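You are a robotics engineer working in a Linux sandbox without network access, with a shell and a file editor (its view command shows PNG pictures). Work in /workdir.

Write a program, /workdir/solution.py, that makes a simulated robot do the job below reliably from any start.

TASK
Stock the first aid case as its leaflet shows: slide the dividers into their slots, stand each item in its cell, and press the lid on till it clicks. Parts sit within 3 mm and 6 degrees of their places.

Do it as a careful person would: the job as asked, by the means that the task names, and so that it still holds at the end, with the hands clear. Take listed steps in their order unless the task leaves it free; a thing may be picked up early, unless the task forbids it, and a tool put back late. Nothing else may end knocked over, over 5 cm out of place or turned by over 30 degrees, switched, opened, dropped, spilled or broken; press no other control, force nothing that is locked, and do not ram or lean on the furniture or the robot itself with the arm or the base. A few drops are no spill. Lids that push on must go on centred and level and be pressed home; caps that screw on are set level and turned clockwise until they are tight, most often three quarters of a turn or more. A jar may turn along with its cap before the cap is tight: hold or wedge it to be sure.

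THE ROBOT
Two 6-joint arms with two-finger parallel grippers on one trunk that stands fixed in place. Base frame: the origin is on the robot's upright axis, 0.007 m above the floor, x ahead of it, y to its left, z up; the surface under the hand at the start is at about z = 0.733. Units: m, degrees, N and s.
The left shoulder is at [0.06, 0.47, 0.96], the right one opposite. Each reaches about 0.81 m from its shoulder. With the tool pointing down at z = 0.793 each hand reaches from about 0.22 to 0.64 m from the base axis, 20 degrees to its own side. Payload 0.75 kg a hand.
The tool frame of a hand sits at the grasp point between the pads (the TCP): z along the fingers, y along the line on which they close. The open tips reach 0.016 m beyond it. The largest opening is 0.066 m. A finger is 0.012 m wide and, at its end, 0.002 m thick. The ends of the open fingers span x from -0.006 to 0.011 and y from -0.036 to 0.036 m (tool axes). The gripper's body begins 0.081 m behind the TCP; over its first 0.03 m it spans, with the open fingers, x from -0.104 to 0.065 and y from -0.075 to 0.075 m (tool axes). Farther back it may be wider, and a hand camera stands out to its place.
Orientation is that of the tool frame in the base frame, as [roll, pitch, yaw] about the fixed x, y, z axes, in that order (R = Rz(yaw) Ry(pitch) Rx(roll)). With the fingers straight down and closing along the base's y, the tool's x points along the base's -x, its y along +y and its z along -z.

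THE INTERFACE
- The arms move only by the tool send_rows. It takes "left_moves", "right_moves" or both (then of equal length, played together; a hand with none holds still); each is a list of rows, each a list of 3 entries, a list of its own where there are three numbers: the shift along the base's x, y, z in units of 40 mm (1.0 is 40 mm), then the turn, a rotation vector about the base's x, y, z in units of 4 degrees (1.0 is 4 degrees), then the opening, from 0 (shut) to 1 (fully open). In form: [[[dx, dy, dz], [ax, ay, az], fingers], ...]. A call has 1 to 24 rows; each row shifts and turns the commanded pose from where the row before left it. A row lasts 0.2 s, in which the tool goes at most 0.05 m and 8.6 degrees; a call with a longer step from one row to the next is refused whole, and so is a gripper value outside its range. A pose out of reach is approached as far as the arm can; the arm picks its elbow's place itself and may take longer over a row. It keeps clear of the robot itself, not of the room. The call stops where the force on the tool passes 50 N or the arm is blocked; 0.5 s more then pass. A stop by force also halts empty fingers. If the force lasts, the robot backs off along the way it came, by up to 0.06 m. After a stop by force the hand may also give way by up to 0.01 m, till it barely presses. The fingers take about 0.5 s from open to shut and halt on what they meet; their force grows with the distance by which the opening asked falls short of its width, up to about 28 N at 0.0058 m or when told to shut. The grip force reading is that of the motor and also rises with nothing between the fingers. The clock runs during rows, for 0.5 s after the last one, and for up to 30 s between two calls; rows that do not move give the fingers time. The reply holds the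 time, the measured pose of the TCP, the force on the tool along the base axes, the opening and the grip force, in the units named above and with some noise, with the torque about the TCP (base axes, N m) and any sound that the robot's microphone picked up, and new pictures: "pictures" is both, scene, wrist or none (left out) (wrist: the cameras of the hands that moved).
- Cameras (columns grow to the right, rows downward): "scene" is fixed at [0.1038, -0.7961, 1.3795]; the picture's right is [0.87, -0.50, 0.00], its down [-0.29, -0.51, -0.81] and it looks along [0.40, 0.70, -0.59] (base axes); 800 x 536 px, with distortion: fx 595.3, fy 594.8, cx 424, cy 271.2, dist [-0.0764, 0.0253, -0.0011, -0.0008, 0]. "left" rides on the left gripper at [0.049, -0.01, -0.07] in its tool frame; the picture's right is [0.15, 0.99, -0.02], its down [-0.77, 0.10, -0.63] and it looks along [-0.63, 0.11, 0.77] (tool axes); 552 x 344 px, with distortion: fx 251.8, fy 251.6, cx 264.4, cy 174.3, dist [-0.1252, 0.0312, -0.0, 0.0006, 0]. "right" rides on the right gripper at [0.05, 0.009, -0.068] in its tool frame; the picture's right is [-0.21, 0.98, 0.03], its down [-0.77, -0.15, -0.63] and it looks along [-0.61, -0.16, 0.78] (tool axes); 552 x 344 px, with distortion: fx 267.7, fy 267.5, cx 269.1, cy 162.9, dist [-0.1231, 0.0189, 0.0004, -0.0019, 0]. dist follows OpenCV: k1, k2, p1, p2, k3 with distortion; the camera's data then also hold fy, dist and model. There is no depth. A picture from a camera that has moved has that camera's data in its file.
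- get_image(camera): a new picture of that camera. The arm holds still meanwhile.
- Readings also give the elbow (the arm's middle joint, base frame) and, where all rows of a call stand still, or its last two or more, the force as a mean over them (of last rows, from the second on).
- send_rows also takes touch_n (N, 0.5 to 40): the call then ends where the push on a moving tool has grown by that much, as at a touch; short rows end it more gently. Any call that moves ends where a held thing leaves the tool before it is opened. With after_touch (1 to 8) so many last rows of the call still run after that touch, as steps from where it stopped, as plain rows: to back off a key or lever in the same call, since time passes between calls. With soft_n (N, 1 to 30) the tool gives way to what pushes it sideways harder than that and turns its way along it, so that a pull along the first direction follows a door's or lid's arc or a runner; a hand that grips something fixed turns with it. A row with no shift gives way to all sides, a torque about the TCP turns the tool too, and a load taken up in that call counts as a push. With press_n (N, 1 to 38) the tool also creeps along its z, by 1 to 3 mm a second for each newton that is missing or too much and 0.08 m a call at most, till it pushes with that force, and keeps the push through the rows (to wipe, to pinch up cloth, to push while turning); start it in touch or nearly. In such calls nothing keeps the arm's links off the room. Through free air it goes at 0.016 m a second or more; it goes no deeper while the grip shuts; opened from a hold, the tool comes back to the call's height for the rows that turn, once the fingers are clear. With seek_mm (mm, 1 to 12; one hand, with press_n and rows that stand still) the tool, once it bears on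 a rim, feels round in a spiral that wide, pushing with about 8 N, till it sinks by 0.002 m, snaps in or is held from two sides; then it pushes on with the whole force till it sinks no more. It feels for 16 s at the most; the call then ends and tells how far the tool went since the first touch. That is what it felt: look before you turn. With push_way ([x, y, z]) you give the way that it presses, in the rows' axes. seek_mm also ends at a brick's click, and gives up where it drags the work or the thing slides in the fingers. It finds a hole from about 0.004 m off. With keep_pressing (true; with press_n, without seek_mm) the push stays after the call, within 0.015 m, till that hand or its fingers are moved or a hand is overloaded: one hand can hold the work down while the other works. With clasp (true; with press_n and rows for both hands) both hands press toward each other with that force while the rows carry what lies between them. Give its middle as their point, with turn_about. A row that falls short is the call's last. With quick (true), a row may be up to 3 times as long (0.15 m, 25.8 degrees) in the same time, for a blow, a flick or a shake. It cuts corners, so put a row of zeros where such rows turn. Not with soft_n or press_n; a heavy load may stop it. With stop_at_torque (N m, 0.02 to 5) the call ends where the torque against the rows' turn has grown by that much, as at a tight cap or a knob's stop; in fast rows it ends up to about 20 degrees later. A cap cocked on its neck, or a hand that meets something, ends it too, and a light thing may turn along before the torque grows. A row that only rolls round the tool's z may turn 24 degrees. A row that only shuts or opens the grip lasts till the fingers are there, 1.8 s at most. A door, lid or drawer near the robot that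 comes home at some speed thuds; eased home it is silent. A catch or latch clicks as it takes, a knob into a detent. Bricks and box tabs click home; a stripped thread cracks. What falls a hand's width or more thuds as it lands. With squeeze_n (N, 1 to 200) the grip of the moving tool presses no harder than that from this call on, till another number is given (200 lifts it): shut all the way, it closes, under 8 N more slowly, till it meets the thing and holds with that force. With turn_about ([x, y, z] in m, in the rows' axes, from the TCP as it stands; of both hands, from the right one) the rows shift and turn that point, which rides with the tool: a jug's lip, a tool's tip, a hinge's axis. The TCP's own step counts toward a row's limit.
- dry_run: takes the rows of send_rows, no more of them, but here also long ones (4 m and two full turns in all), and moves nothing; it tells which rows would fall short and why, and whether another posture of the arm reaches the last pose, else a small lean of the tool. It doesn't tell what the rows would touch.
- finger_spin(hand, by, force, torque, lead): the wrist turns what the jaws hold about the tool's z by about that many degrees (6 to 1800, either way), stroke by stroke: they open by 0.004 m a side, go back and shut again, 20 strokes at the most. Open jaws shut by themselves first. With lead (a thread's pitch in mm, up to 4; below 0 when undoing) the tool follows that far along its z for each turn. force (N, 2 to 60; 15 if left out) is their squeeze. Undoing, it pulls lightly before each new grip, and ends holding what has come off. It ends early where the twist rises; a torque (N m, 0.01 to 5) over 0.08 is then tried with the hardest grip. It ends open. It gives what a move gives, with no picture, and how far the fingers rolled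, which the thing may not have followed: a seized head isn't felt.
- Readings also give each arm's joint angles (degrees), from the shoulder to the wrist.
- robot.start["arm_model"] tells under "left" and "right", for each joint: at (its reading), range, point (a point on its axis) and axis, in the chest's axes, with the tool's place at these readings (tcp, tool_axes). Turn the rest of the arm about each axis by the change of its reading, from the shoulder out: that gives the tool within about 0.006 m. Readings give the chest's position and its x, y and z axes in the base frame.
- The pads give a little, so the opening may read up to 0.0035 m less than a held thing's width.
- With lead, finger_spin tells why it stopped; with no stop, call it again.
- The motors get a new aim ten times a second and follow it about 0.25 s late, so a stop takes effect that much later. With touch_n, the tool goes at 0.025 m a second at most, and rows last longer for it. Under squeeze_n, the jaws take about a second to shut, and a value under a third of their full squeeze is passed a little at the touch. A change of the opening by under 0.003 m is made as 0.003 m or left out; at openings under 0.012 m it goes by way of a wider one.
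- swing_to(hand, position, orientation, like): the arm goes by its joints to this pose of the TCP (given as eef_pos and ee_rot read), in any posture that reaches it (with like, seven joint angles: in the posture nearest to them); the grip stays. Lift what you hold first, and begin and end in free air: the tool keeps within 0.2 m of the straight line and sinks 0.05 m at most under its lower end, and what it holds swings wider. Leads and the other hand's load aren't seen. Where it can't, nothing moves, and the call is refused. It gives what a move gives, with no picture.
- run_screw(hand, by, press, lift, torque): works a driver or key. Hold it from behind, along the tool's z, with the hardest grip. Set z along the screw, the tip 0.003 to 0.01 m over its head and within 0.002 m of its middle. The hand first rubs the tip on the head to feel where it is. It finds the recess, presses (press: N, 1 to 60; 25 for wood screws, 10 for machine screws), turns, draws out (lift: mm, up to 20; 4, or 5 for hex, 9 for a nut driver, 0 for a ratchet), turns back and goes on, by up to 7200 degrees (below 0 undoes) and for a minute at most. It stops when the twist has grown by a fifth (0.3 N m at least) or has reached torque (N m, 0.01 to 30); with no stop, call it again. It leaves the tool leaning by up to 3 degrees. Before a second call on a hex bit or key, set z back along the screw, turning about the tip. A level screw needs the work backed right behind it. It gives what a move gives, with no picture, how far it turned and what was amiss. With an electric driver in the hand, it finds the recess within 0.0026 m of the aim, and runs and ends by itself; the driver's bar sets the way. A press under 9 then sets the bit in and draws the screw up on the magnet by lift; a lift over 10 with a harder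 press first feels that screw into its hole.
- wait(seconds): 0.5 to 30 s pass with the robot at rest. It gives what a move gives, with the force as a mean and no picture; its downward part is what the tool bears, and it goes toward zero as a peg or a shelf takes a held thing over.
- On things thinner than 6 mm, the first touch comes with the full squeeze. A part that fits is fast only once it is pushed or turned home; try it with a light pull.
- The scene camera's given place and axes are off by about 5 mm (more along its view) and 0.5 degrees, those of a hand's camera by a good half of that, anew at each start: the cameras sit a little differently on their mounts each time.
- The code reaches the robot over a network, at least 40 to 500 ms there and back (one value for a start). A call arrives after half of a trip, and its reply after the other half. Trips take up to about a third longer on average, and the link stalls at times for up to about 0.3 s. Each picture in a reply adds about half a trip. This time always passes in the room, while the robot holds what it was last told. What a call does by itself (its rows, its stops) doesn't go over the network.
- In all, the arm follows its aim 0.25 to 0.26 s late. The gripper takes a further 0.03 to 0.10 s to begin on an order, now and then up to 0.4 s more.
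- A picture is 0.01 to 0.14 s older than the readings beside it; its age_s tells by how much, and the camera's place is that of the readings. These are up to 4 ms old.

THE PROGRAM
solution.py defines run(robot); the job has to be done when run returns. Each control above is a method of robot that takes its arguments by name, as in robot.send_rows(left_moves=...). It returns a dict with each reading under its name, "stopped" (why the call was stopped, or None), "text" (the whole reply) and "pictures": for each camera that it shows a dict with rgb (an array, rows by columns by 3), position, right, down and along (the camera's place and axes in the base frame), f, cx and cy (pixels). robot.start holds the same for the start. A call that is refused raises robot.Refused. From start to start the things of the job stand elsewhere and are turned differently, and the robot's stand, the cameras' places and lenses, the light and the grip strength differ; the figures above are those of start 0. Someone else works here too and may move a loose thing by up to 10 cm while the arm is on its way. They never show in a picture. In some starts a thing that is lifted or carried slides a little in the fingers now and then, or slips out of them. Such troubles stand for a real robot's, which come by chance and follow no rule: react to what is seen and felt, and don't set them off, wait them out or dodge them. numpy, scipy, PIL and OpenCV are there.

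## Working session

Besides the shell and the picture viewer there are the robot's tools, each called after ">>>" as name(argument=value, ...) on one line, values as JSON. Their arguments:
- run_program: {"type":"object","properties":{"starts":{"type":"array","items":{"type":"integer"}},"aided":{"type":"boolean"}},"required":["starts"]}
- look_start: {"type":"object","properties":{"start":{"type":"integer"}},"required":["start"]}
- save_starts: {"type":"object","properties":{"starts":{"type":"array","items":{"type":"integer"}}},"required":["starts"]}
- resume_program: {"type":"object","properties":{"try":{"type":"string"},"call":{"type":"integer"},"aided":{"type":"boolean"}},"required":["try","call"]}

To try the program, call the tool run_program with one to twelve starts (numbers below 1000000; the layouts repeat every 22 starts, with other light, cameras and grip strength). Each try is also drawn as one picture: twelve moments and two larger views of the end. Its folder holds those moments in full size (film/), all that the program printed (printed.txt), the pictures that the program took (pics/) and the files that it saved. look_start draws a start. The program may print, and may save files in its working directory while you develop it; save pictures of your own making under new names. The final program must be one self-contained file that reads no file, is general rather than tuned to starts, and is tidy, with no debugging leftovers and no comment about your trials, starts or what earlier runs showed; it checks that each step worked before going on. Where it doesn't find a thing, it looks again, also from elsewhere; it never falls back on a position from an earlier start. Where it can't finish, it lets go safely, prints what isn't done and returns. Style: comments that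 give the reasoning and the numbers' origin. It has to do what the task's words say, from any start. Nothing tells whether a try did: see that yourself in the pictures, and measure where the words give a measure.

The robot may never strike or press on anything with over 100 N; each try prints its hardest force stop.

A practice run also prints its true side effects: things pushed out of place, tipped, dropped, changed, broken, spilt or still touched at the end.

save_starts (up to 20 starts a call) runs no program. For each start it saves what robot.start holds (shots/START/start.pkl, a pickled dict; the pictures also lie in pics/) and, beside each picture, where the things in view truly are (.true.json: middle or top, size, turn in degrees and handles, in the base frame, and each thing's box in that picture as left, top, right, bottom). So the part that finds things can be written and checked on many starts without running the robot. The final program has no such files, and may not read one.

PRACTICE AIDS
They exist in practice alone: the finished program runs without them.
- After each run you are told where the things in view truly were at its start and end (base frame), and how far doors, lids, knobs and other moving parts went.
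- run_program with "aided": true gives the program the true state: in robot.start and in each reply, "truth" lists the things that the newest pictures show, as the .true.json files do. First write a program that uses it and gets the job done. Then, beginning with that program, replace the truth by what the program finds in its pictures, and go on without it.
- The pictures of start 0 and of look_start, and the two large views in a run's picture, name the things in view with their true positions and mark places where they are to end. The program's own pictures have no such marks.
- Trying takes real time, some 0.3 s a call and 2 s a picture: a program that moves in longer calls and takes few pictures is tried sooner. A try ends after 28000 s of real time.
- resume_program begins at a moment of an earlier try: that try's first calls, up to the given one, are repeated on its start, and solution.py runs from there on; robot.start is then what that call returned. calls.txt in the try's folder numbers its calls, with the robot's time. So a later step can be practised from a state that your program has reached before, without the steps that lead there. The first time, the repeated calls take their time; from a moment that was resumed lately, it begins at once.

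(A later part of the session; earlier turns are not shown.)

```bash
cd /workdir && cat src/20_vision.py
```

```text
# ----------------------------------------------------------------------------
# Seeing: known shapes are matched to the pictures' edges; colour only tells them apart
# ----------------------------------------------------------------------------

# Hue and its leeway (degrees), least and most saturation, with the case's white as neutral.
COLOURS = {
    'white': (0, 180, 0.0, 0.16), 'rib': (0, 180, 0.0, 0.3), 'finger': (0, 180, 0.0, 1.0),
    'clear': (0, 180, 0.0, 0.35),
    'grey': (0, 180, 0.0, 0.09), 'black': (0, 180, 0.0, 0.25), 'orange': (26, 10, 0.48, 1.0),
    'red': (3, 10, 0.42, 1.0), 'pink': (328, 22, 0.17, 0.55), 'brown': (16, 12, 0.3, 0.8),
    'beige': (36, 12, 0.18, 0.42), 'yellow': (52, 12, 0.3, 1.0), 'green': (127, 14, 0.25, 1.0),
    'teal': (180, 14, 0.33, 1.0), 'blue': (216, 11, 0.33, 1.0), 'purple': (276, 13, 0.22, 1.0),
}
DARKNESS = {'finger': 2, 'rib': 1}      # darker than the background, and than white
GRID = 1.5 * MM                         # of the maps seen from above


def sample(image, pixels, method=cv2.INTER_LINEAR):
    """The image's values at a two-dimensional array of pixel positions."""
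    return cv2.remap(image, pixels.astype(np.float32), None, method, borderMode=cv2.BORDER_REPLICATE)


def likeness(rgb, colour):
    """How well each pixel goes with the colour, from 0 to 1."""
    hue, saturation, _ = cv2.split(cv2.cvtColor(np.maximum(rgb, 0) + np.float32(6), cv2.COLOR_RGB2HSV))
    middle, leeway, least, most = COLOURS[colour]
    off_hue = np.maximum(np.abs(wrap(hue - middle, 360)) - leeway, 0) / 10
    off_saturation = np.maximum(np.maximum(least - saturation, saturation - most), 0) / 0.08
    return np.exp(-off_hue ** 2 - off_saturation ** 2)


class View:
    """A picture from a hand's camera, and where that hand was."""

    def __init__(self, arm, picture):
        self.arm, self.angles, self.gap = arm, arm.angles, arm.gap
        self.raw = np.asarray(picture['rgb'])
        self.focal = np.array([picture['f'], picture['fy']])
        self.centre = np.array([picture['cx'], picture['cy']])
        self.distortion = np.array(picture['dist'], float)
        self.refresh()

    def refresh(self, tool=None):
        """Takes up what is known by now of the arm and its camera."""
        self.rgb = (self.raw / self.arm.white).astype(np.float32)
        self.tool = self.arm.true_pose(self.angles) if tool is None else tool
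        self.frame = self.tool @ self.arm.mount
        self.eye = self.frame[:3, 3]
        self.fingers = make_fingers(round(self.gap / MM)).at(self.tool)

    def project(self, points):
        local = carry(inverse(self.frame), points)
        x, y = np.moveaxis(local[..., :2] / np.maximum(local[..., 2:], 1e-4), -1, 0)
        k1, k2, p1, p2, k3 = self.distortion
        r2 = np.minimum(x * x + y * y, 3.0)     # the lens model holds only a little beyond the corners
        gain = 1 + r2 * (k1 + r2 * (k2 + r2 * k3)) + 2 * (p1 * np.clip(y, -2, 2) + p2 * np.clip(x, -2, 2))
        return np.stack([x * gain + p2 * r2, y * gain + p1 * r2], -1) * self.focal + self.centre

    def rays(self, pixels):
        flat = cv2.undistortPointsIter(((pixels - self.centre) / self.focal).reshape(-1, 1, 2), np.eye(3),
                                       self.distortion, None, None, (3, 20, 1e-7))[:, 0]
        return unit(np.c_[flat, np.ones(len(flat))]) @ self.frame[:3, :3].T

    def holds(self, pixels, border=3):
        return np.all((pixels > border) & (pixels < np.array(self.raw.shape[1::-1]) - 1 - border), -1)

    def open_sight(self):
        """At a quarter of the picture's size: 1 where the fingers aren't in the way."""
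        pixels = np.stack(np.meshgrid(*[np.arange(0.0, size, 4) for size in self.raw.shape[1::-1]]), -1)
        clear = np.isinf(cast([self.fingers], self.eye, self.rays(pixels))[0])
        return cv2.erode(clear.reshape(pixels.shape[:2]).astype(np.float32), np.ones((3, 3)))

    def rectified(self, points):
        """The picture drawn on a grid of points, and where it really shows them."""
        pixels = self.project(points)
        return sample(self.rgb, pixels), sample(self.open_sight, pixels / 4) * self.holds(pixels)


class Outline:
    """Points on the edges of a thing that show in a view, some pixels apart."""

    def __init__(self, view, thing, others):
        self.view, self.count = view, 0
        ends = thing.outline(view.eye)
        lengths = np.linalg.norm(np.cross(*unit(ends - view.eye).swapaxes(0, 1)), axis=1) * view.focal[0]
        points, along = spaced(ends, lengths, np.clip(lengths.sum() / 300, 2, 6))
        pixels = view.project(points)
        inside = view.holds(pixels)
        if not inside.any():
            return
        points, along, pixels = points[inside], along[inside], pixels[inside]
        slopes = (view.project(points[:, None] + 1e-5 * np.eye(3)) - pixels[:, None]) / 1e-5
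        normals = unit(np.einsum('nk,nkj->nj', along, slopes))[:, ::-1] * [1, -1]
        across = pixels + np.array([-1.5, -0.1, 0.1, 1.5])[:, None, None] * normals
        hiders = [] if thing.name == 'fingers' else [view.fingers, *others]
        depths, colours = (a.reshape(4, -1) for a in cast([thing], view.eye, view.rays(across)))
        hidden = cast(hiders, view.eye, view.rays(pixels + (across[::3] - pixels) * 2))[0].reshape(2, -1)
        distances = np.linalg.norm(points - view.eye, axis=1)
        # An edge shows where the colour changes or the surface bends, unless another lies too near.
        bent = np.abs(depths[0] + depths[3] - 2 * distances) > 0.5 * distances / view.focal[0]
        keep = (depths[1:3].max(0) > distances - MM) & (depths[1:3].min(0) > distances - 3 * MM)
        keep &= (hidden.min(0) > distances) & (colours[0] == colours[1]) & (colours[2] == colours[3])
        keep &= (bent | (colours[0] != colours[3])) & np.all(colours != 'hidden', 0) & np.any(colours != '', 0)
        keep &= (colours[0] != colours[3]) | ~np.isin(colours[0], list(DARKNESS))
        self.count, self.pixels, self.normals = keep.sum(), pixels[keep], normals[keep]
        self.colours, self.points = colours[::3, keep], points[keep]
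        shifts = np.einsum('nkj,nj->nk', slopes[keep], self.normals)
        self.terms = np.c_[shifts, np.cross(self.points - thing.place, shifts)]     # pixels per step

    def search(self, reach):
        """How far along each normal the picture shows such an edge, and whether it does at all."""
        offsets = np.arange(-reach - 1.5, reach + 1.6, 0.5)
        strips = sample(self.view.rgb, self.pixels[:, None] + offsets[:, None] * self.normals[:, None],
                        cv2.INTER_CUBIC)
        change = ndimage.gaussian_filter1d(strips, 1.2, axis=1, order=1, mode='nearest')[:, 3:-3]
        contrast = np.linalg.norm(change, axis=2)
        fitting = np.ones_like(contrast)
        for before, after in set(zip(*self.colours)):
            rows = (self.colours[0] == before) & (self.colours[1] == after)
            for colour, other, part in ((before, after, slice(0, -6)), (after, before, slice(6, None))):
                like = likeness(strips[rows, part], colour or other)
                fitting[rows] *= 0.25 + (like if colour else 1 - like)
            fitting[rows] *= change[rows].sum(2) * (DARKNESS.get(before, 0) - DARKNESS.get(after, 0)) >= 0
        low, peak, high = contrast[:, :-2], contrast[:, 1:-1], contrast[:, 2:]
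        offsets = offsets[4:-4] + 0.25 * (low - high) / np.minimum(low - 2 * peak + high, -1e-6)
        merit = np.where((peak >= high) & (peak > low) & (peak > 3),
                         np.sqrt(peak) * fitting[:, 1:-1] * np.exp(-np.minimum((offsets / reach) ** 2, 4) / 2), 0)
        found = merit.max(1) > 0
        return np.where(found, offsets[np.arange(self.count), merit.argmax(1)], 0), found


def spaced(ends, lengths, spacing):
    """Evenly spaced points on line segments, and the segments' directions there."""
    totals = np.cumsum(lengths)
    marks = np.arange(spacing / 2, totals[-1], spacing)
    edge = np.searchsorted(totals, marks)
    along = ends[edge, 1] - ends[edge, 0]
    return ends[edge, 0] + along * ((totals[edge] - marks) / lengths[edge])[:, None], unit(along)


ON_TABLE = np.diag([10 * MM, 10 * MM, 1.5 * MM, 0, 0, 10 * DEG])
ANYHOW = np.diag(spread(20 * MM, 5 * DEG))


class Fit:
    """A thing moved till its edges lie on those in the views.

    The columns of `freedom` are the steps by which its pose may be off. `support` is the share of
    its outline that the pictures confirm, `covariance` how well that fixes its pose.
    """

    def __init__(self, thing, views, others=(), freedom=ON_TABLE, reaches=(5, 3, 2)):
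        self.views, self.others, self.thing = views, others, thing.at(thing.frame)
        self.support, self.count, self.covariance = 0.0, 0, freedom @ freedom.T
        amounts = np.zeros(freedom.shape[1])
        for reach in reaches:
            outlines = [outline for view in views if (outline := Outline(view, self.thing, others)).count]
            if not outlines:
                self.support, self.count = 0.0, 0
                return
            terms = np.concatenate([outline.terms for outline in outlines]) @ freedom
            offsets, found = map(np.concatenate, zip(*(outline.search(reach) for outline in outlines)))
            offsets = offsets + terms @ amounts
            # Neighbours err alike, so a view counts as 40 points at most, good to half a pixel.
            worth = found * min(1, 40 * len(outlines) / len(found)) / 0.5 ** 2
            for scale in np.array([0.6, 0.4, 0.3, 0.2, 0.2]) * reach:
                weights = worth / (1 + ((offsets - terms @ amounts) / scale) ** 2)
                normal = terms.T @ (terms * weights[:, None]) + np.eye(len(amounts))
                amounts = np.linalg.solve(normal, terms.T @ (weights * offsets))
            self.thing.frame = nudged(thing.frame, freedom @ amounts)
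            self.count, self.covariance = len(found), freedom @ np.linalg.solve(normal, freedom.T)
            self.support = np.sum(found * np.exp(-((offsets - terms @ amounts) / 1.2) ** 2)) / (len(found) + 5)

    def colouring(self):
        """How well the pixels that the thing covers go with its colours."""
        total, count = 0.0, 1e-9
        for view in self.views:
            for colour, rgb in covered(view, self.thing, self.others).items():
                total, count = total + likeness(rgb[None], colour).sum(), count + len(rgb)
        return total / count

    @property
    def quality(self):
        return self.support * self.colouring


def covered(view, thing, others=()):
    """For each of the thing's colours, samples of the picture where that colour should show."""
    corners = np.clip(view.project(carry(thing.frame, thing.corners)), 0, np.array(view.raw.shape[1::-1]) - 1)
    pixels = np.stack(np.meshgrid(*np.linspace(corners.min(0), corners.max(0), 36).T), -1)
    rays = view.rays(pixels)
    depths, colours = cast([thing], view.eye, rays)
    shown = (depths < cast([view.fingers, *others], view.eye, rays)[0]) & (colours != 'hidden')
    rgb = sample(view.rgb, pixels).reshape(-1, 3)
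    return {colour: rgb[shown & (colours == colour)] for colour in set(colours[shown])}


class Scan:
    """Looks for shapes in a square of the table, in the views redrawn as from above.

    A thing's top edges fall on each other in all views when these are drawn at the edges' height.
    """

    def __init__(self, views, middle, half_width):
        self.views, self.levels = views, {}
        steps = np.arange(-half_width, half_width, GRID)
        self.places = np.stack(np.meshgrid(middle[0] + steps, middle[1] + steps, indexing='ij'), -1)

    def level(self, height):
        """Each view at that height with its share in each cell, and the edges' mean orientation."""
        key = round(height / (2 * MM))
        if key not in self.levels:
            points = np.dstack([self.places, np.full(self.places.shape[:2], key * 2 * MM)])
            images, shown = zip(*(view.rectified(points) for view in self.views))
            shares = (np.array(shown) / (np.sum(shown, 0) + 0.4)).astype(np.float32)
            edges = 0
            for image, share in zip(images, shares):
                smooth = cv2.GaussianBlur(np.log(image + 25), (0, 0), 0.7)
                slope = cv2.Sobel(smooth, -1, 0, 1) + 1j * cv2.Sobel(smooth, -1, 1, 0)
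                edges = edges + share * (slope ** 2).sum(2) / ((np.abs(slope) ** 2).sum(2) + 0.1)
            self.levels[key] = images, shares, cv2.GaussianBlur(np.dstack([edges.real, edges.imag]), (0, 0), 0.8)
        return self.levels[key]

    @staticmethod
    def summed(image, offsets, weights):
        """For each cell, the weighted sum of the image at these offsets (complex) from it."""
        cells = np.round(np.array([offsets.real, offsets.imag]) / GRID).astype(int)
        half = np.abs(cells).max(1, keepdims=True)
        kernel = np.zeros(2 * half[:, 0] + 1, np.float32)
        np.add.at(kernel, tuple(cells + half), weights)
        return cv2.filter2D(image, -1, kernel, borderType=cv2.BORDER_CONSTANT)

    def candidates(self, thing, yaws, count):
        """The likeliest poses of the thing, which is given at its height over the base's origin."""
        eye, sign = 1000 * UP, thing.sign.at(thing.frame)
        ends = sign.outline(eye)
        rim, along = spaced(ends, np.linalg.norm(np.diff(ends[..., :2], axis=1)[:, 0], axis=1), GRID)
        beside = rim + np.array([-0.5, 0.5])[:, None, None] * MM * unit(np.cross(along, UP))
        depths, colours = (a.reshape(2, -1) for a in cast([sign], eye, unit(beside.reshape(-1, 3) - eye)))
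        tops = np.maximum(eye[2] - depths, 0)
        shows = (colours[0] != colours[1]) | (np.abs(tops[0] - tops[1]) > 4 * MM)
        shows &= np.abs(tops.max(0) - rim[:, 2]) < MM
        rim, normals = rim[shows], unit(along[shows, :2]) @ [1j, -1]
        layers = [(rim[part, :2] @ [1, 1j], normals[part] ** 2 / len(rim), self.level(rim[part, 2].mean())[2])
                  for part in by_height(rim, 8 * MM)]
        body = sign.inner_points
        fills = []
        for part in by_height(body, 12 * MM):
            images, shares, _ = self.level(body[part, 2].mean())
            like = sum(share * likeness(image, thing.colour) for image, share in zip(images, shares))
            fills.append((body[part, :2] @ [1, 1j], like))
        scores = []
        for turn in np.exp(1j * np.asarray(yaws)):
            edges = sum(self.summed(image[..., 0], points * turn, (weights * turn ** 2).real)
                        + self.summed(image[..., 1], points * turn, (weights * turn ** 2).imag)
                        for points, weights, image in layers)
            colour = sum(self.summed(like, points * turn, 1 / len(body)) for points, like in fills)
            scores.append(edges * (0.05 + colour))
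        best, which = np.max(scores, 0), np.argmax(scores, 0)
        peaks = np.argwhere((best == ndimage.maximum_filter(best, 11)) & (best > 0))
        peaks = sorted(map(tuple, peaks), key=lambda cell: -best[cell])[:count]
        self.scores = [best[cell] for cell in peaks]  #DEV
        return [thing.at(upright(*self.places[cell], 0, yaws[which[cell]]) @ thing.frame) for cell in peaks]


def by_height(points, step):
    """Masks that sort the points into layers from the top down; scant layers are left out."""
    layers = ((points[:, 2].max() - points[:, 2]) // step).astype(int)
    return [layers == k for k in np.flatnonzero(np.bincount(layers) > 0.1 * len(points))]
```

```bash
cd /workdir && cat src/30_arm.py src/40_case.py src/42_leaflet.py
```

```text
# ----------------------------------------------------------------------------
# The arms
# ----------------------------------------------------------------------------

# The ranges in the robot's arm model less 3 to 10 degrees, for the joints' unknown zeros and for
# the lead against friction; the elbow is never straight, nor is the wrist.
JOINT_LIMITS = np.array([[-120, 120], [-60, 78], [22, 160], [-150, 150], [10, 120], [-166, 166]]) * DEG


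class Chain:
    """An arm's six joints, with all angles zero when it points straight up."""

    def __init__(self, start, side):
        model = start['arm_model'][side]
        shoulder, elbow, wrist = np.array(model['point'])[[1, 3, 5]]
        self.lengths = np.linalg.norm(np.diff([shoulder, elbow, wrist, model['tcp']], axis=0), axis=1)
        self.shoulder = shoulder + start['chest position']

    def forward(self, angles):
        """The tool's pose at these joint angles, and its Jacobian."""
        upper, fore, hand = self.lengths
        tool, points, axes = pose(self.shoulder), [], []
        for angle, axis, length in zip(angles, (2, 1, 1, 2, 1, 2), (0, upper, fore, 0, hand, 0)):
            points.append(tool[:3, 3])
            axes.append(tool[:3, axis])
            tool = tool @ pose(turn=np.eye(3)[axis] * angle) @ pose((0, 0, length))
        return tool, np.c_[np.cross(axes, tool[:3, 3] - points), axes].T

    def wrist(self, tools):
        """The wrist's centre, from the shoulder."""
        return tools[..., :3, 3] - self.lengths[2] * tools[..., :3, 2] - self.shoulder

    def angles(self, tools):
        """The joint angles, elbow up, for one pose of the tool or many."""
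        upper, fore, _ = self.lengths
        x, y, z = np.moveaxis(self.wrist(tools), -1, 0)
        bend = np.arccos(np.clip((x * x + y * y + z * z - upper ** 2 - fore ** 2) / (2 * upper * fore), -1, 1))
        swing = np.arctan2(y, x)
        lift = np.arctan2(np.hypot(x, y), z) - np.arctan2(fore * np.sin(bend), upper + fore * np.cos(bend))
        forearm = Rotation.from_euler('ZY', np.stack([swing, lift + bend], -1).reshape(-1, 2))
        rest = forearm.inv().as_matrix().reshape(tools[..., :3, :3].shape) @ tools[..., :3, :3]
        return np.stack([swing, lift, bend, np.arctan2(rest[..., 1, 2], rest[..., 0, 2]),
                         np.arccos(np.clip(rest[..., 2, 2], -1, 1)),
                         np.arctan2(rest[..., 2, 1], -rest[..., 2, 0])], -1)

    def slack(self, tools):
        """The angle that the most strained joint has to spare; below zero out of reach."""
        angles = self.angles(tools)
        return np.minimum(angles - JOINT_LIMITS[:, 0], JOINT_LIMITS[:, 1] - angles).min(-1)

    def within_reach(self, tool):
        """The pose drawn level toward the shoulder as far as the arm's length asks."""
        wrist = self.wrist(tool)
        reach = np.sqrt((self.lengths[:2].sum() * np.cos(JOINT_LIMITS[2, 0] / 2)) ** 2 - wrist[2] ** 2)
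        return pose(wrist * [1, 1, 0] * min(0, reach / np.hypot(*wrist[:2]) - 1)) @ tool

    def line(self, origin, goal, pace):
        """Poses that take the tool along a straight line, eased at both ends.

        It turns as the joints would take it, so that none of them runs into its stop.
        """
        first, last = self.angles(origin), self.angles(goal)
        way = goal[:3, 3] - origin[:3, 3]
        steps = int(np.ceil(max(1, np.linalg.norm(way) / pace, np.abs(last - first).max() / (8 * DEG),
                                np.linalg.norm(step_to(origin, goal)[3:]) / (200 * DEG * pace))))
        shares = np.cumsum([0.5] + [1] * (steps - 1) + [0.5]) / steps
        return [self.within_reach(pose(origin[:3, 3] + share * way,
                                       self.forward(first + share * (last - first))[0][:3, :3]))
                for share in shares[:-1]] + [goal]


class Drive:
    """Sends an arm along poses, leading each joint by what friction and weight hold it back.

    That lag is learned from every free move, as the sum of: the offset between the robot's
    commanded pose and the one kept here (6), a dead band in each joint (6), a dead band that
    grows with the joint's load (6), and a sag that does so (6).
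    """

    def __init__(self, robot, side):
        self.robot, self.side, self.chain = robot, side, Chain(robot.start, side)
        self.read(robot.start)
        self.command, self.opening, self.way = self.reading, OPEN, np.zeros(6)
        self.lag = Estimate(
            np.r_[0, 0, -4 * MM, DEG * np.array([0, .7, 0, .12, .35, .22, .12, .1, .15,
                                                 0, .6, .4, 0, 0, 0, 0, 1.8, 1.6, 0, 0, 0])],
            np.r_[[3 * MM] * 3, DEG * np.repeat([.5, .08, .3, .4], [3, 6, 6, 6])])

    def read(self, reply):
        turn = Rotation.from_euler('xyz', reply[f'{self.side}_ee_rot'], degrees=True)
        self.reply, self.gap = reply, reply[f'{self.side}_finger_gap']
        self.reading = pose(reply[f'{self.side}_eef_pos'], turn.as_matrix())
        self.angles = self.chain.angles(self.reading)

    def lag_terms(self, angles):
        tool, jacobian = self.chain.forward(angles)
        lever = jacobian.T @ np.r_[UP, np.cross(-0.15 * tool[:3, 2], UP)]    # of the hand's weight
        offset = np.linalg.solve(jacobian, linalg.block_diag(np.eye(3), tool[:3, :3]))
        return np.c_[offset, np.diag(self.way), np.diag(self.way * np.abs(lever)), np.diag(lever)]

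    def play(self, path, free=True, rest=1, **options):
        """Runs through these joint angles and rests for some rows. False if the robot stopped it."""
        before = angles = self.angles
        rows = []
        for wanted in path:
            self.way = np.clip(self.way + (wanted - angles) / (0.03 * DEG), -1, 1)
            angles = wanted
            command = self.chain.forward(wanted + self.lag_terms(wanted) @ self.lag.mean)[0]
            step, self.command = step_to(self.command, command), command
            parts = 1 + int(max(np.linalg.norm(step[:3]) / 0.048, np.linalg.norm(step[3:]) / (8.3 * DEG)))
            rows += [step / parts] * parts
        rows = [[(row[:3] / 0.04).tolist(), (row[3:] / (4 * DEG)).tolist(), self.opening / OPEN]
                for row in rows + [np.zeros(6)] * rest]
        pictures = options.pop('pictures', 'none')
        for first in range(0, len(rows), 24):
            self.read(self.robot.send_rows(**{f'{self.side}_moves': rows[first:first + 24]}, **options,
                                           pictures=pictures if first + 24 >= len(rows) else 'none'))
            if self.reply['stopped']:
                self.rebase()
                return False
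        if free:
            self.learn(moved=((self.angles - before) * self.way > 0.06 * DEG)
                       | (np.abs(self.angles - before) > 3 * DEG))
        return True

    def learn(self, moved):
        """Each call ends some 0.6 mm and 0.2 degrees off; a joint that stuck tells little."""
        terms = self.lag_terms(self.angles)
        noise = terms[:, :6] @ np.diag(spread(0.6 * MM, 0.2 * DEG) ** 2) @ terms[:, :6].T
        noise += np.diag(np.where(moved, 0.1, [.15, .8, .4, .2, .2, .2]) * DEG) ** 2
        self.lag.loosen(slice(0, 6), spread(0.1 * MM, 0.02 * DEG))
        self.lag.update(terms, self.chain.angles(self.command) - self.angles - terms @ self.lag.mean, noise)

    def rebase(self):
        """After a stop the robot's commanded pose is the measured one."""
        self.command = self.reading
        self.lag.loosen(slice(0, 6), spread(5 * MM, 1 * DEG))


class Arm(Drive):
    """An arm in true poses: its joints' zeros and its camera's mount are found from the pictures."""

    def __init__(self, robot, side):
        super().__init__(robot, side)
        self.sign = 1 if side == 'left' else -1
        self.zeros, self.white, self.mount = np.zeros(6), np.ones(3), None
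        self.home = hand_pose((0.30, self.sign * 0.48, 1.05), 0, -22 * DEG)     # high and aside
        self.held = None                                                        # in the tool's frame
        if robot.start['t'] > .5: return  #DEV
        self.view()

    def true_pose(self, angles):
        return self.chain.forward(angles + self.zeros)[0]

    @property
    def tool(self):
        return self.true_pose(self.angles)

    def move(self, *goals, pace=0.035, **options):
        """Goes through the poses in straight lines, by `pace` a row. False if the robot stopped it."""
        legs = [self.chain.line(*ends, pace) for ends in zip((self.tool, *goals), goals)]
        return self.follow([tool for leg in legs for tool in leg], **options)

    def follow(self, tools, **options):
        return self.play(self.chain.angles(np.array(tools)) - self.zeros, **options)

    def settle(self, goal, across=0.8 * MM, upward=2.5 * MM):
        """Tries again a few times where a move has ended too far off."""
        for _ in range(4):
            miss = carry(self.tool, TIP) - carry(goal, TIP)
            note('      settle', miss / MM, step_to(goal, self.tool)[3:] / DEG)  #DEV
            if np.hypot(*miss[:2]) < across and abs(miss[2]) < upward:
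                break
            self.follow([goal])

    def grip(self, opening, **options):
        self.opening = opening
        return self.play([], free=False, **options)

    def skin(self, gap):
        """Points on the hand with its fingers so far apart, and on what it holds."""
        wedge, root = make_fingers(0).solids[2:]
        finger = np.r_[skin_of((wedge,), 3 * MM), skin_of((root,), 7 * MM)] + [0, gap / 2, 0]
        points = [finger, finger * [1, -1, 1], skin_of(HAND, 12 * MM), carry(self.mount, skin_of(CAMERA, 6 * MM))]
        if self.held:
            points.append(carry(self.held.frame, skin_of(self.held.solids, 10 * MM)))
        return np.concatenate(points)

    def view(self):
        """The picture that came with the last reply."""
        picture = self.reply['pictures'][self.side]
        if self.mount is None:
            axes = Rotation.from_matrix(np.transpose([picture[axis] for axis in ('right', 'down', 'along')]))
            self.mount = inverse(self.reading) @ pose(picture['position'], axes.as_matrix())
        return View(self, picture)

    def find_mount(self, views):
        """Corrects the camera's given place, some mm off, by where it sees the open fingers."""
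        for view in views:
            view.refresh(tool=np.eye(4))
        guesses = [views[0].fingers.at(pose((x * MM, 0, z * MM))) for x in (-2, 2) for z in (-3, 3)]
        freedom = np.diag(spread(5 * MM, 0.2 * DEG))
        fit = max((Fit(guess, views, (), freedom, (24, 24, 12, 6, 3, 2)) for guess in guesses),
                  key=lambda fit: fit.support)
        if fit.support > 0.7:
            self.mount = inverse(fit.thing.frame) @ self.mount
        for view in views:
            view.refresh()
        return fit.support > 0.7


# ----------------------------------------------------------------------------
# The case, which also serves as the target that both arms are calibrated on
# ----------------------------------------------------------------------------

class CaseTracker:
    """Where the case is, and the zeros of the twelve joints that make all views of it agree.

    The case stands level, so it also gives the true vertical and the table's height.
    """

    def __init__(self, arms):
        self.arms = arms
        zeros = np.tile([1, 1, 1.2, 2.2, 2.2, 2.2], 2) * DEG
        self.estimate = Estimate(np.r_[np.zeros(12), 0.5, 0.08, 0.74, -90 * DEG], np.r_[zeros, 1, 1, 8 * MM, 1])
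        self.publish()

    @property
    def table(self):
        return self.estimate.mean[14]

    def publish(self):
        self.case = CASE.at(upright(*self.estimate.mean[12:]))
        for arm, zeros in zip(self.arms, self.estimate.mean[:12].reshape(2, 6)):
            arm.zeros = zeros.copy()

    def doubt(self, shift, turn, frame=None):
        """The case may have been moved by so much, from where it was or from this pose."""
        if frame is not None:
            self.estimate.mean[[12, 13, 15]] = *frame[:2, 3], yaw_of(frame)
        self.estimate.loosen(slice(12, 16), [shift, shift, 0, turn])
        self.publish()

    def match(self, view, guess, others=()):
        """The best fit near the guess. The ribs repeat, so one unit to either side is tried too."""
        fit = Fit(guess, [view], others, ANYHOW, (8, 6, 4, 2))
        while True:
            beside = [Fit(guess.at(fit.thing.frame @ pose((side * PITCH * MM, 0, 0))), [view], others, ANYHOW, (3, 2))
                      for side in (-1, 1)]
            best = max(beside, key=lambda fit: fit.quality)
            if best.quality < fit.quality + 0.005:
                return fit
            fit = best

    def search(self, view, middle, half_width, yaws, others=()):
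        """The best fit anywhere in a square; an arm not yet calibrated sees it higher or lower."""
        scan = Scan([view], middle, half_width)
        guesses = [guess for height in self.table + np.array([-14, 0, 14]) * MM
                   for guess in scan.candidates(self.case.at(pose((0, 0, height))), yaws, 2)]
        fits = [Fit(guess, [view], others, ANYHOW, (6, 4, 2)) for guess in guesses]
        return fits and self.match(view, max(fits, key=lambda fit: fit.quality * fit.count ** 0.5).thing, others)

    def absorb(self, view, fit):
        """Takes in a sighting, and returns by how many standard deviations it was unexpected."""
        tool, jacobian = view.arm.chain.forward(view.angles + view.arm.zeros)
        lever = np.eye(6)
        lever[:3, 3:] = np.cross(np.eye(3), self.case.place - tool[:3, 3]).T
        terms = np.zeros((6, 16))
        first = 6 * self.arms.index(view.arm)
        terms[:, first:first + 6] = -lever @ jacobian
        terms[[0, 1, 2, 5], [12, 13, 14, 15]] = 1
        noise = fit.covariance + lever @ np.diag(spread(0.5 * MM, 0.15 * DEG) ** 2) @ lever.T
        miss = step_to(self.case.frame, fit.thing.frame)
        surprise = self.estimate.surprise(terms, miss, noise)
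        self.estimate.update(terms, miss, noise)
        self.publish()
        view.refresh()
        return surprise


# ----------------------------------------------------------------------------
# The leaflet
# ----------------------------------------------------------------------------

def seat_at(row, units):
    """The pose, in the case, of a part whose middle is so many units from the row's left end."""
    return pose(np.array([(units - UNITS / 2) * PITCH, row * ROW, FLOOR]) * MM)


def read_drawing(view, leaflet):
    """The dividers and the items, each with its seat, from the drawing; None if it isn't clear.

    The items fill both rows from end to end, so the order is sought whose colours fit best.
    """
    def shade(xs, ys):
        points = np.stack(np.meshgrid(xs, ys, 0.0), -1)[:, :, 0] * PANEL_SCALE
        rgb, shown = view.rectified(carry(leaflet.frame @ PANEL, points))
        return rgb[shown > 0.9].mean(0) if shown.mean() > 0.7 else np.full(3, np.nan)

    paper = shade(np.linspace(-0.12, 0.12, 25), [-0.088, 0.088])
    lengths = {item.name: int(np.ceil(item.size[0] / MM / PITCH)) for item in ITEMS}

    @functools.lru_cache(maxsize=None)
    def cell(item, filled):
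        row, first = (FAR, NEAR)[filled // UNITS], filled % UNITS
        last = first + lengths[item.name]
        seat, steps = seat_at(row, (first + last) / 2), np.linspace(-0.31, 0.31, 9)
        ink = shade(seat[0, 3] + steps * item.size[0], seat[1, 3] + steps * item.size[1]) / paper
        misfit = np.sum((ink - INKS[item.colour]) ** 2) if last <= UNITS else np.inf
        return misfit, ((item, seat),) + ((DIVIDER, seat_at(row, last)),) * (last < UNITS)

    @functools.lru_cache(maxsize=None)
    def best(items, filled):
        orders = [(cell(item, filled), best(items - {item}, filled + lengths[item.name])) for item in items]
        return min(((one[0] + rest[0], one[1] + rest[1]) for one, rest in orders),
                   key=lambda order: order[0], default=(0, ()))

    misfit, seats = best(frozenset(ITEMS), 0)
    note('leaflet misfit %.3f' % misfit)  #DEV
    return sorted(seats, key=lambda entry: entry[0] is not DIVIDER) if misfit < 0.2 else None
```

```bash
cd /workdir && cat src/45_plan.py src/50_bench.py
```

```text
# ----------------------------------------------------------------------------
# Planning: what the hand would touch, how to hold a part, and where to put the case
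# ----------------------------------------------------------------------------

class Terrain:
    """The heights of all that stands on the table. The hand comes from above, so that is enough."""

    CORNER, CELLS = np.array([0.0, -0.85]), (640, 1130)
    MARGINS = GRID * np.array([1, 2, 4, 8, 16])

    def __init__(self, ground, things):
        heights = np.full(self.CELLS, ground, np.float32)
        for window, tops in map(self.patch, things):
            heights[window] = np.maximum(heights[window], tops)
        self.levels = []
        for growth in np.diff(self.MARGINS, prepend=0):
            disc = cv2.getStructuringElement(cv2.MORPH_ELLIPSE, (2 * round(growth / GRID) + 1,) * 2)
            heights = cv2.dilate(heights, disc) + np.float32(growth)
            self.levels.append(heights.ravel())

    @classmethod
    def cells(cls, points):
        return np.clip(((points[..., :2] - cls.CORNER) / GRID + 0.5).astype(int), 0, np.subtract(cls.CELLS, 1))

    @classmethod
    @functools.lru_cache(maxsize=64)
    def patch(cls, thing):
        cells = cls.cells(carry(thing.frame, thing.corners))
        window = tuple(map(slice, cells.min(0), cells.max(0) + 1))
        places = np.moveaxis(np.mgrid[window], 0, -1) * GRID + cls.CORNER - thing.place[:2]
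        rays = unit(np.dstack([places, np.full(places.shape[:2], -1000)]).reshape(-1, 3))
        eye = thing.place + 1000 * UP
        return window, (eye[2] - cast([thing], eye, rays)[0]).reshape(places.shape[:2])

    def clearance(self, frames, points):
        """For each frame, the widest of the margins by which all these points of it stay clear."""
        frames = np.reshape(frames, (-1, 4, 4)).astype(np.float32)
        moved = (points.astype(np.float32) @ frames[:, :3, :3].swapaxes(1, 2) + frames[:, None, :3, 3]).reshape(-1, 3)
        cells, near = self.cells(moved) @ [self.CELLS[1], 1], np.arange(len(moved))
        out = np.full(len(frames), self.MARGINS[-1])
        for heights, less in zip(self.levels[::-1], [*self.MARGINS[-2::-1], 0]):
            near = near[moved[near, 2] < heights[cells[near]]]
            out[near // len(points)] = less
        return out


def effort(arm, tools):
    """How awkward each pose of the tool is; infinite out of reach. Upright holds are the surest."""
    lean, sideways = np.arctan2(-tools[..., 2, 0], -tools[..., 2, 2]), np.arcsin(np.clip(tools[..., 2, 1], -1, 1))
    out = np.full(lean.shape, np.inf)
    fair = (np.abs(lean) < 53 * DEG) & (np.abs(sideways) < 35 * DEG)
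    if fair.any():
        slack, roll = arm.chain.slack(tools[fair]), arm.chain.angles(tools[fair])[:, 5]
        out[fair] = np.where(slack > 0, np.exp(-np.abs(slack) / (6 * DEG)) + 0.3 * (roll / np.pi) ** 2, np.inf)
    return out + (lean / (40 * DEG)) ** 2 + (sideways / (20 * DEG)) ** 2


Move = collections.namedtuple('Move', 'cost arm thing grip opening goal')
PLAY = 11 * MM      # by which the fingers are wider apart than what they go round


def plan_move(arm, thing, goals, terrain):
    """The easiest grip that both takes the thing where it is and puts it at one of the goals."""
    ends = [thing.frame @ thing.turns, (np.reshape(goals, (-1, 1, 4, 4)) @ thing.turns).reshape(-1, 4, 4)]
    tools = [frames[:, None] @ thing.grips for frames in ends]
    costs = [effort(arm, poses) for poses in tools]
    openings = np.minimum(thing.widths + PLAY, OPEN)
    for poses, cost in zip(tools, costs):
        usable = np.isfinite(cost) & np.isfinite(costs[0].min(0) + costs[1].min(0))
        for opening in np.unique(openings):
            chosen = usable & (openings == opening)
            with np.errstate(divide='ignore'):
                cost[chosen] += 2 * MM / terrain.clearance(poses[chosen], arm.skin(opening))
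    totals = costs[0].min(0) + costs[1].min(0) + thing.drawbacks
    best = totals.argmin()
    origin, goal = (frames[cost[:, best].argmin()] for frames, cost in zip(ends, costs))
    return Move(totals[best], arm, thing.at(origin), thing.grips[best], openings[best], goal)


def part_way(origin, goals, share):
    """Upright poses that lie by this share on the way from the origin to each goal."""
    yaws = yaw_of(origin) + share * wrap(np.arctan2(goals[..., 1, 0], goals[..., 0, 0]) - yaw_of(origin))
    out = origin + share * (goals - origin)
    out[..., :3, :3] = Rotation.from_rotvec(yaws[..., None] * UP).as_matrix()
    return out


def plan_station(case, tasks, terrain, trays):
    """Where to slide the case so that the tasks (arm, part, seat) are easiest; None if it may stay.

    The shoulders are so far apart that the far slots are mostly out of the right arm's reach.
    The trays stand on the table, so all that lies between them is table too.
    """
    steps = np.arange(-0.24, 0.25, 0.012)
    frames = np.array([upright(*case.place, yaw_of(case.frame) + turn) for turn in np.arange(-30, 91, 6) * DEG])
    frames = frames[:, None].repeat(len(steps) ** 2, 1)
    frames[..., :2, 3] += list(itertools.product(steps, steps))
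    frames = frames.reshape(-1, 4, 4)
    # The outline is taken 9 mm too small, since the case may start all but touching a tray.
    rim = np.array([(x, y, 3 * MM) for x in np.linspace(-0.119, 0.119, 21) for y in np.linspace(-0.058, 0.058, 11)
                    if abs(x) > 0.118 or abs(y) > 0.057])
    borders = ConvexHull(np.concatenate([carry(tray.frame, tray.corners)[:, :2] for tray in (*trays, case)])).equations

    def overhang(points):
        moved = points @ frames[:, :2, :3].swapaxes(1, 2) + frames[:, None, :2, 3]
        return (moved @ borders[:, :2].T + borders[:, 2]).max((1, 2))

    frames = frames[overhang(np.zeros((1, 3))) < -0.055]       # its weight stays well over the table
    frames = frames[terrain.clearance(frames, rim) > 0]
    rooms = np.array([terrain.clearance(part_way(case.frame, frames, share), rim) for share in np.linspace(0.15, 1, 6)])
    frames, rooms = frames[rooms.all(0)], rooms[:, rooms.all(0)]
    costs = np.mean((9 * MM / rooms) ** 2, 0) + (np.maximum(overhang(rim), 0) / 0.05) ** 2
    costs += 2 * np.linalg.norm(frames[:, :3, 3] - case.place, axis=1)
    frames, costs = np.r_[[case.frame], frames], np.r_[-0.3, costs]     # a small gain isn't worth a move
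    efforts = [least_effort(frames, *task) for task in tasks]
    costs += np.mean(efforts, 0) + np.max(efforts, 0)
    return frames[costs.argmin()] if costs.argmin() else None


def least_effort(frames, arm, part, seat):
    """For each of these poses of the case, the effort of the easiest grip on the seated part."""
    grips = part.grips[part.plain]
    tools = (seat @ part.turns[::len(part.turns) // 2, None] @ grips).reshape(-1, 4, 4)
    return effort(arm, frames[:, None] @ tools).min(1)


# ----------------------------------------------------------------------------
# What is known of the table, and the looking that it takes
# ----------------------------------------------------------------------------

class Stuck(Exception):
    """The job can't be finished."""


class Mishap(Stuck):
    """A step went wrong, but may be tried again."""


# Ways to look at a place: slant from the vertical, bearing from the shoulder's, and roll (degrees).
SIGHTS = np.array(list(itertools.product(range(5, 66, 10), range(-75, 76, 15), range(-60, 61, 15))))
ALL_ROUND = [(20, 0, 0), (45, -40, 40), (30, -30, -50), (45, 40, -40), (30, 30, 50)]
FROM_ABOVE = [(5, 0, 0), (25, -45, 15), (25, 45, -15)]
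TRAY_FLOOR = 4 * MM
SHIFTED = np.diag([10 * MM, 10 * MM, 3 * MM, 0, 0, 10 * DEG])


class Bench:
    def __init__(self, robot):
        self.left, self.right = self.arms = [Arm(robot, side) for side in ('left', 'right')]
        self.tracker = CaseTracker(self.arms)
        self.unseen = [UNSEEN.at(self.case.frame)]
        self.trays, self.leaflet = [], []
        self.loose = []         # parts that have been found and aren't in their seats
        self.seated = []        # parts in their seats, with their poses in the case
        self.at_work = list(self.arms)

    @property
    def case(self):
        return self.tracker.case

    @property
    def contents(self):
        return [part.at(self.case.frame @ part.frame) for part in self.seated]

    @property
    def surroundings(self):
        return [*self.trays, *self.leaflet, *self.loose]

    def terrain(self, without=None):
        things = [self.case, *self.contents, *self.surroundings, *self.unseen]
        return Terrain(self.tracker.table, [thing for thing in things if thing is not without])

    def park(self, arm, **options):
        self.at_work.remove(arm)
        arm.move(arm.chain.within_reach(raised(arm.tool, max(0, self.tracker.table + 0.2 - arm.tool[2, 3]))),
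                 arm.home, **options)

    def travel(self, arm, goal, **options):
        """Goes up, across at the least height that clears everything, and down. One arm works at a time."""
        for other in set(self.at_work) - {arm}:
            self.park(other)
        self.at_work = [arm]
        terrain, skin = self.terrain(), arm.skin(max(arm.gap, arm.opening))
        for height in max(arm.tool[2, 3], goal[2, 3]) + np.arange(0, 0.2, 0.015):
            ends = [arm.chain.within_reach(raised(end, height - end[2, 3])) for end in (arm.tool, goal)]
            if terrain.clearance(arm.chain.line(*ends, 0.012), skin).min() > 0.02:
                break
        corners = [corner for corner, end in zip(ends, (arm.tool, goal)) if corner[2, 3] > end[2, 3] + MM]
        if not arm.move(*corners, goal, **options):
            raise Mishap(f'the {arm.side} arm was stopped on its way: {arm.reply["stopped"]}')

    def look(self, arm, place, distance, sight):
        """A view of the place, taken as nearly in the given way as the arm can."""
        axis = unit(arm.mount[:3, :3] @ [0, -0.12, 1] * [1, 0, 1])      # passes just beyond the fingers' ends
        bearing = np.arctan2(*(place - arm.chain.shoulder)[1::-1])
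        slant, turn, roll = SIGHTS.T * DEG
        tools = np.tile(np.eye(4), (5, len(SIGHTS), 1, 1))
        tools[..., :3, :3] = (Rotation.from_euler('ZYZ', np.c_[bearing + turn, -slant, roll]).as_matrix()
                              @ hand_pose(place, 0, np.arcsin(axis[0]))[:3, :3])
        stretches = np.array([[1], [1.15], [1.3], [1.55], [1.9]])
        aims = arm.mount[:3, 3] + axis * stretches * distance
        tools[..., :3, 3] = place - np.einsum('knij,kj->kni', tools[..., :3, :3], aims)
        costs = np.sum(((SIGHTS - sight) / [20, 45, 45]) ** 2, 1) + ((stretches - 1) / 0.3) ** 2
        fair = arm.chain.slack(tools) > 2 * DEG
        tools = tools[fair][np.argsort(costs[fair])]
        terrain, skin = self.terrain(), arm.skin(OPEN)
        for tool in tools:
            if terrain.clearance(tool, skin)[0] > 0.02:
                arm.opening = OPEN
                self.travel(arm, tool, pictures='wrist')
                return arm.view()
        return None

    def looks(self, arm, place, distance, sights):
        return (view for sight in sights if (view := self.look(arm, place, distance, sight)))

    def sight_case(self, view, held=(), wide=0.0):
        """The case's pose as this view has it, or None. With `wide` it is sought so far around."""
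        others = [*self.contents, *self.loose, *held]
        fit = self.tracker.match(view, self.case, others)
        if fit.support < 0.66 and wide:
            yaws = yaw_of(self.case.frame) + np.arange(-45, 46, 3) * DEG
            fit = self.tracker.search(view, self.case.place, 0.15 + wide, yaws, others) or fit
        show('case', fit)  #DEV
        if fit.support < 0.6 or fit.count < 80:
            return None
        in_hand = inverse(view.tool) @ fit.thing.frame
        surprise = self.tracker.absorb(view, fit)
        note('   surprise %.1f' % surprise)  #DEV
        return view.tool @ in_hand

    def calibrate(self, arm):
        """Finds the camera's mount and white, and the joints' zeros, in views of the case all round."""
        views, whites = [], []
        mounted = False
        for distance, sight in zip([0.36] + [0.26] * 10, ALL_ROUND[:1] + ALL_ROUND * 2):
            view = self.look(arm, self.case.middle, distance if views else 0.36, sight)
            if view and (mounted := mounted or arm.find_mount([view])) and self.sight_case(view, wide=0.18) is not None:
                views.append(view)
                rgb = covered(view, self.case)['white'] * arm.white
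                rgb = rgb[rgb.max(1) < 248]
                rgb = rgb[rgb.sum(1) >= np.median(rgb.sum(1))]
                whites.append(np.median(rgb / rgb.mean(1, keepdims=True), 0))
                arm.white = np.median(whites, 0)
                self.unseen = [UNSEEN.at(self.case.frame)]
                if len(views) > len(ALL_ROUND):
                    for view in views:
                        view.refresh()
                    return views
        raise Stuck(f'the case is not to be seen from the {arm.side} hand')

    def spot(self, thing, views, place, half_width):
        """The best fit of a big thing that stands on the table, turned about as the case is."""
        yaws = yaw_of(self.case.frame) + np.arange(-40, 41, 2) * DEG
        guesses = Scan(views, place, half_width).candidates(thing.at(pose(self.tracker.table * UP)), yaws, 4)
        fit = max((Fit(guess, views, (), ON_TABLE, (12, 8, 4, 3)) for guess in guesses), key=lambda fit: fit.support)
        show(thing.name, fit)  #DEV
        return fit

    def read_leaflet(self, views):
        place = carry(self.case.frame, [0, 0.2, 0.05])
        for sight in ((55, 0, 0), (55, -30, 0), (45, 30, 0)):
            views += self.looks(self.right, place, 0.3, [sight])
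            fit = self.spot(LEAFLET, views, place, 0.34)
            if fit.support > 0.7:
                self.leaflet = [fit.thing]
                break
        for leaflet, arm in itertools.product(self.leaflet, self.arms[::-1]):
            for view in self.looks(arm, (leaflet.frame @ PANEL)[:3, 3], 0.2, [(55, 0, 0), (45, arm.sign * 30, 0)]):
                fit = Fit(leaflet, [view], (), np.diag(spread(3 * MM, 0.5 * DEG)), (6, 3, 2))
                show('panel', fit)  #DEV
                if seats := read_drawing(view, fit.thing):
                    return seats
        raise Stuck('the leaflet cannot be read')

    def recognise(self, parts, views, place, half_width):
        """Adds those of the parts that the views show to the loose ones, and returns the others."""
        scan, missing, fits = Scan(views, place, half_width), list(parts), []
        known = [self.case, *self.contents, *self.loose]
        for part, count in collections.Counter(parts).items():
            standing = part.at(pose((self.tracker.table + TRAY_FLOOR) * UP))
            for guess in scan.candidates(standing, np.arange(0, 360 / len(part.turns), 5 if len(part.turns) == 2 else 15) * DEG, count + 4):
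                fits.append((part, Fit(guess, views, known, SHIFTED, (5, 4, 3, 2))))
        for part, fit in sorted(fits, key=lambda entry: -entry[1].quality):
            known = [self.case, *self.contents, *self.loose]
            inner = fit.thing.inner_points
            if part in missing and all(np.mean(other.distance(inner) < 2 * MM) < 0.2 for other in known):
                fit = Fit(fit.thing, views, known, SHIFTED, (3, 2))
                show(part.name, fit, save=False)  #DEV
                if fit.support > 0.45 and fit.colouring > 0.3:
                    missing.remove(part)
                    self.loose.append(fit.thing)
        show_all(views, self.loose)  #DEV
        return missing

    def survey(self):
        """Finds everything, and returns the parts with their seats in the order of the work."""
        for arm in self.arms:
            self.park(arm)
        self.calibrate(self.left)
        seats = self.read_leaflet(self.calibrate(self.right))
        for arm, parts in ((self.right, [DIVIDER] * 8 + [LID]), (self.left, ITEMS)):
            place = carry(self.case.frame, [-arm.sign * 0.31, -0.05, 0])
            views = list(self.looks(arm, place, 0.38, FROM_ABOVE[:1]))
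            place = self.spot(TRAYS[arm.side], views, place, 0.32).thing.place
            views += self.looks(arm, place, 0.3, FROM_ABOVE)
            self.trays.append(self.spot(TRAYS[arm.side], views, place, 0.28).thing)
            missing = self.recognise(parts, views, place, 0.26)
            note('missing', [part.name for part in missing])  #DEV
        self.unseen = []
        return seats

    def search(self, part, near):
        """Looks for one more of this part: first near the place, then all over the table."""
        spots = [near] + [tray.place for tray in self.trays]
        for place in spots:
            arm = min(self.arms, key=lambda arm: np.linalg.norm(place - arm.chain.shoulder))
            views = list(self.looks(arm, place, 0.26, FROM_ABOVE))
            if views and not self.recognise([part], views, place, 0.22):
                return
        raise Stuck(f'the {part.name} is not to be found')
```

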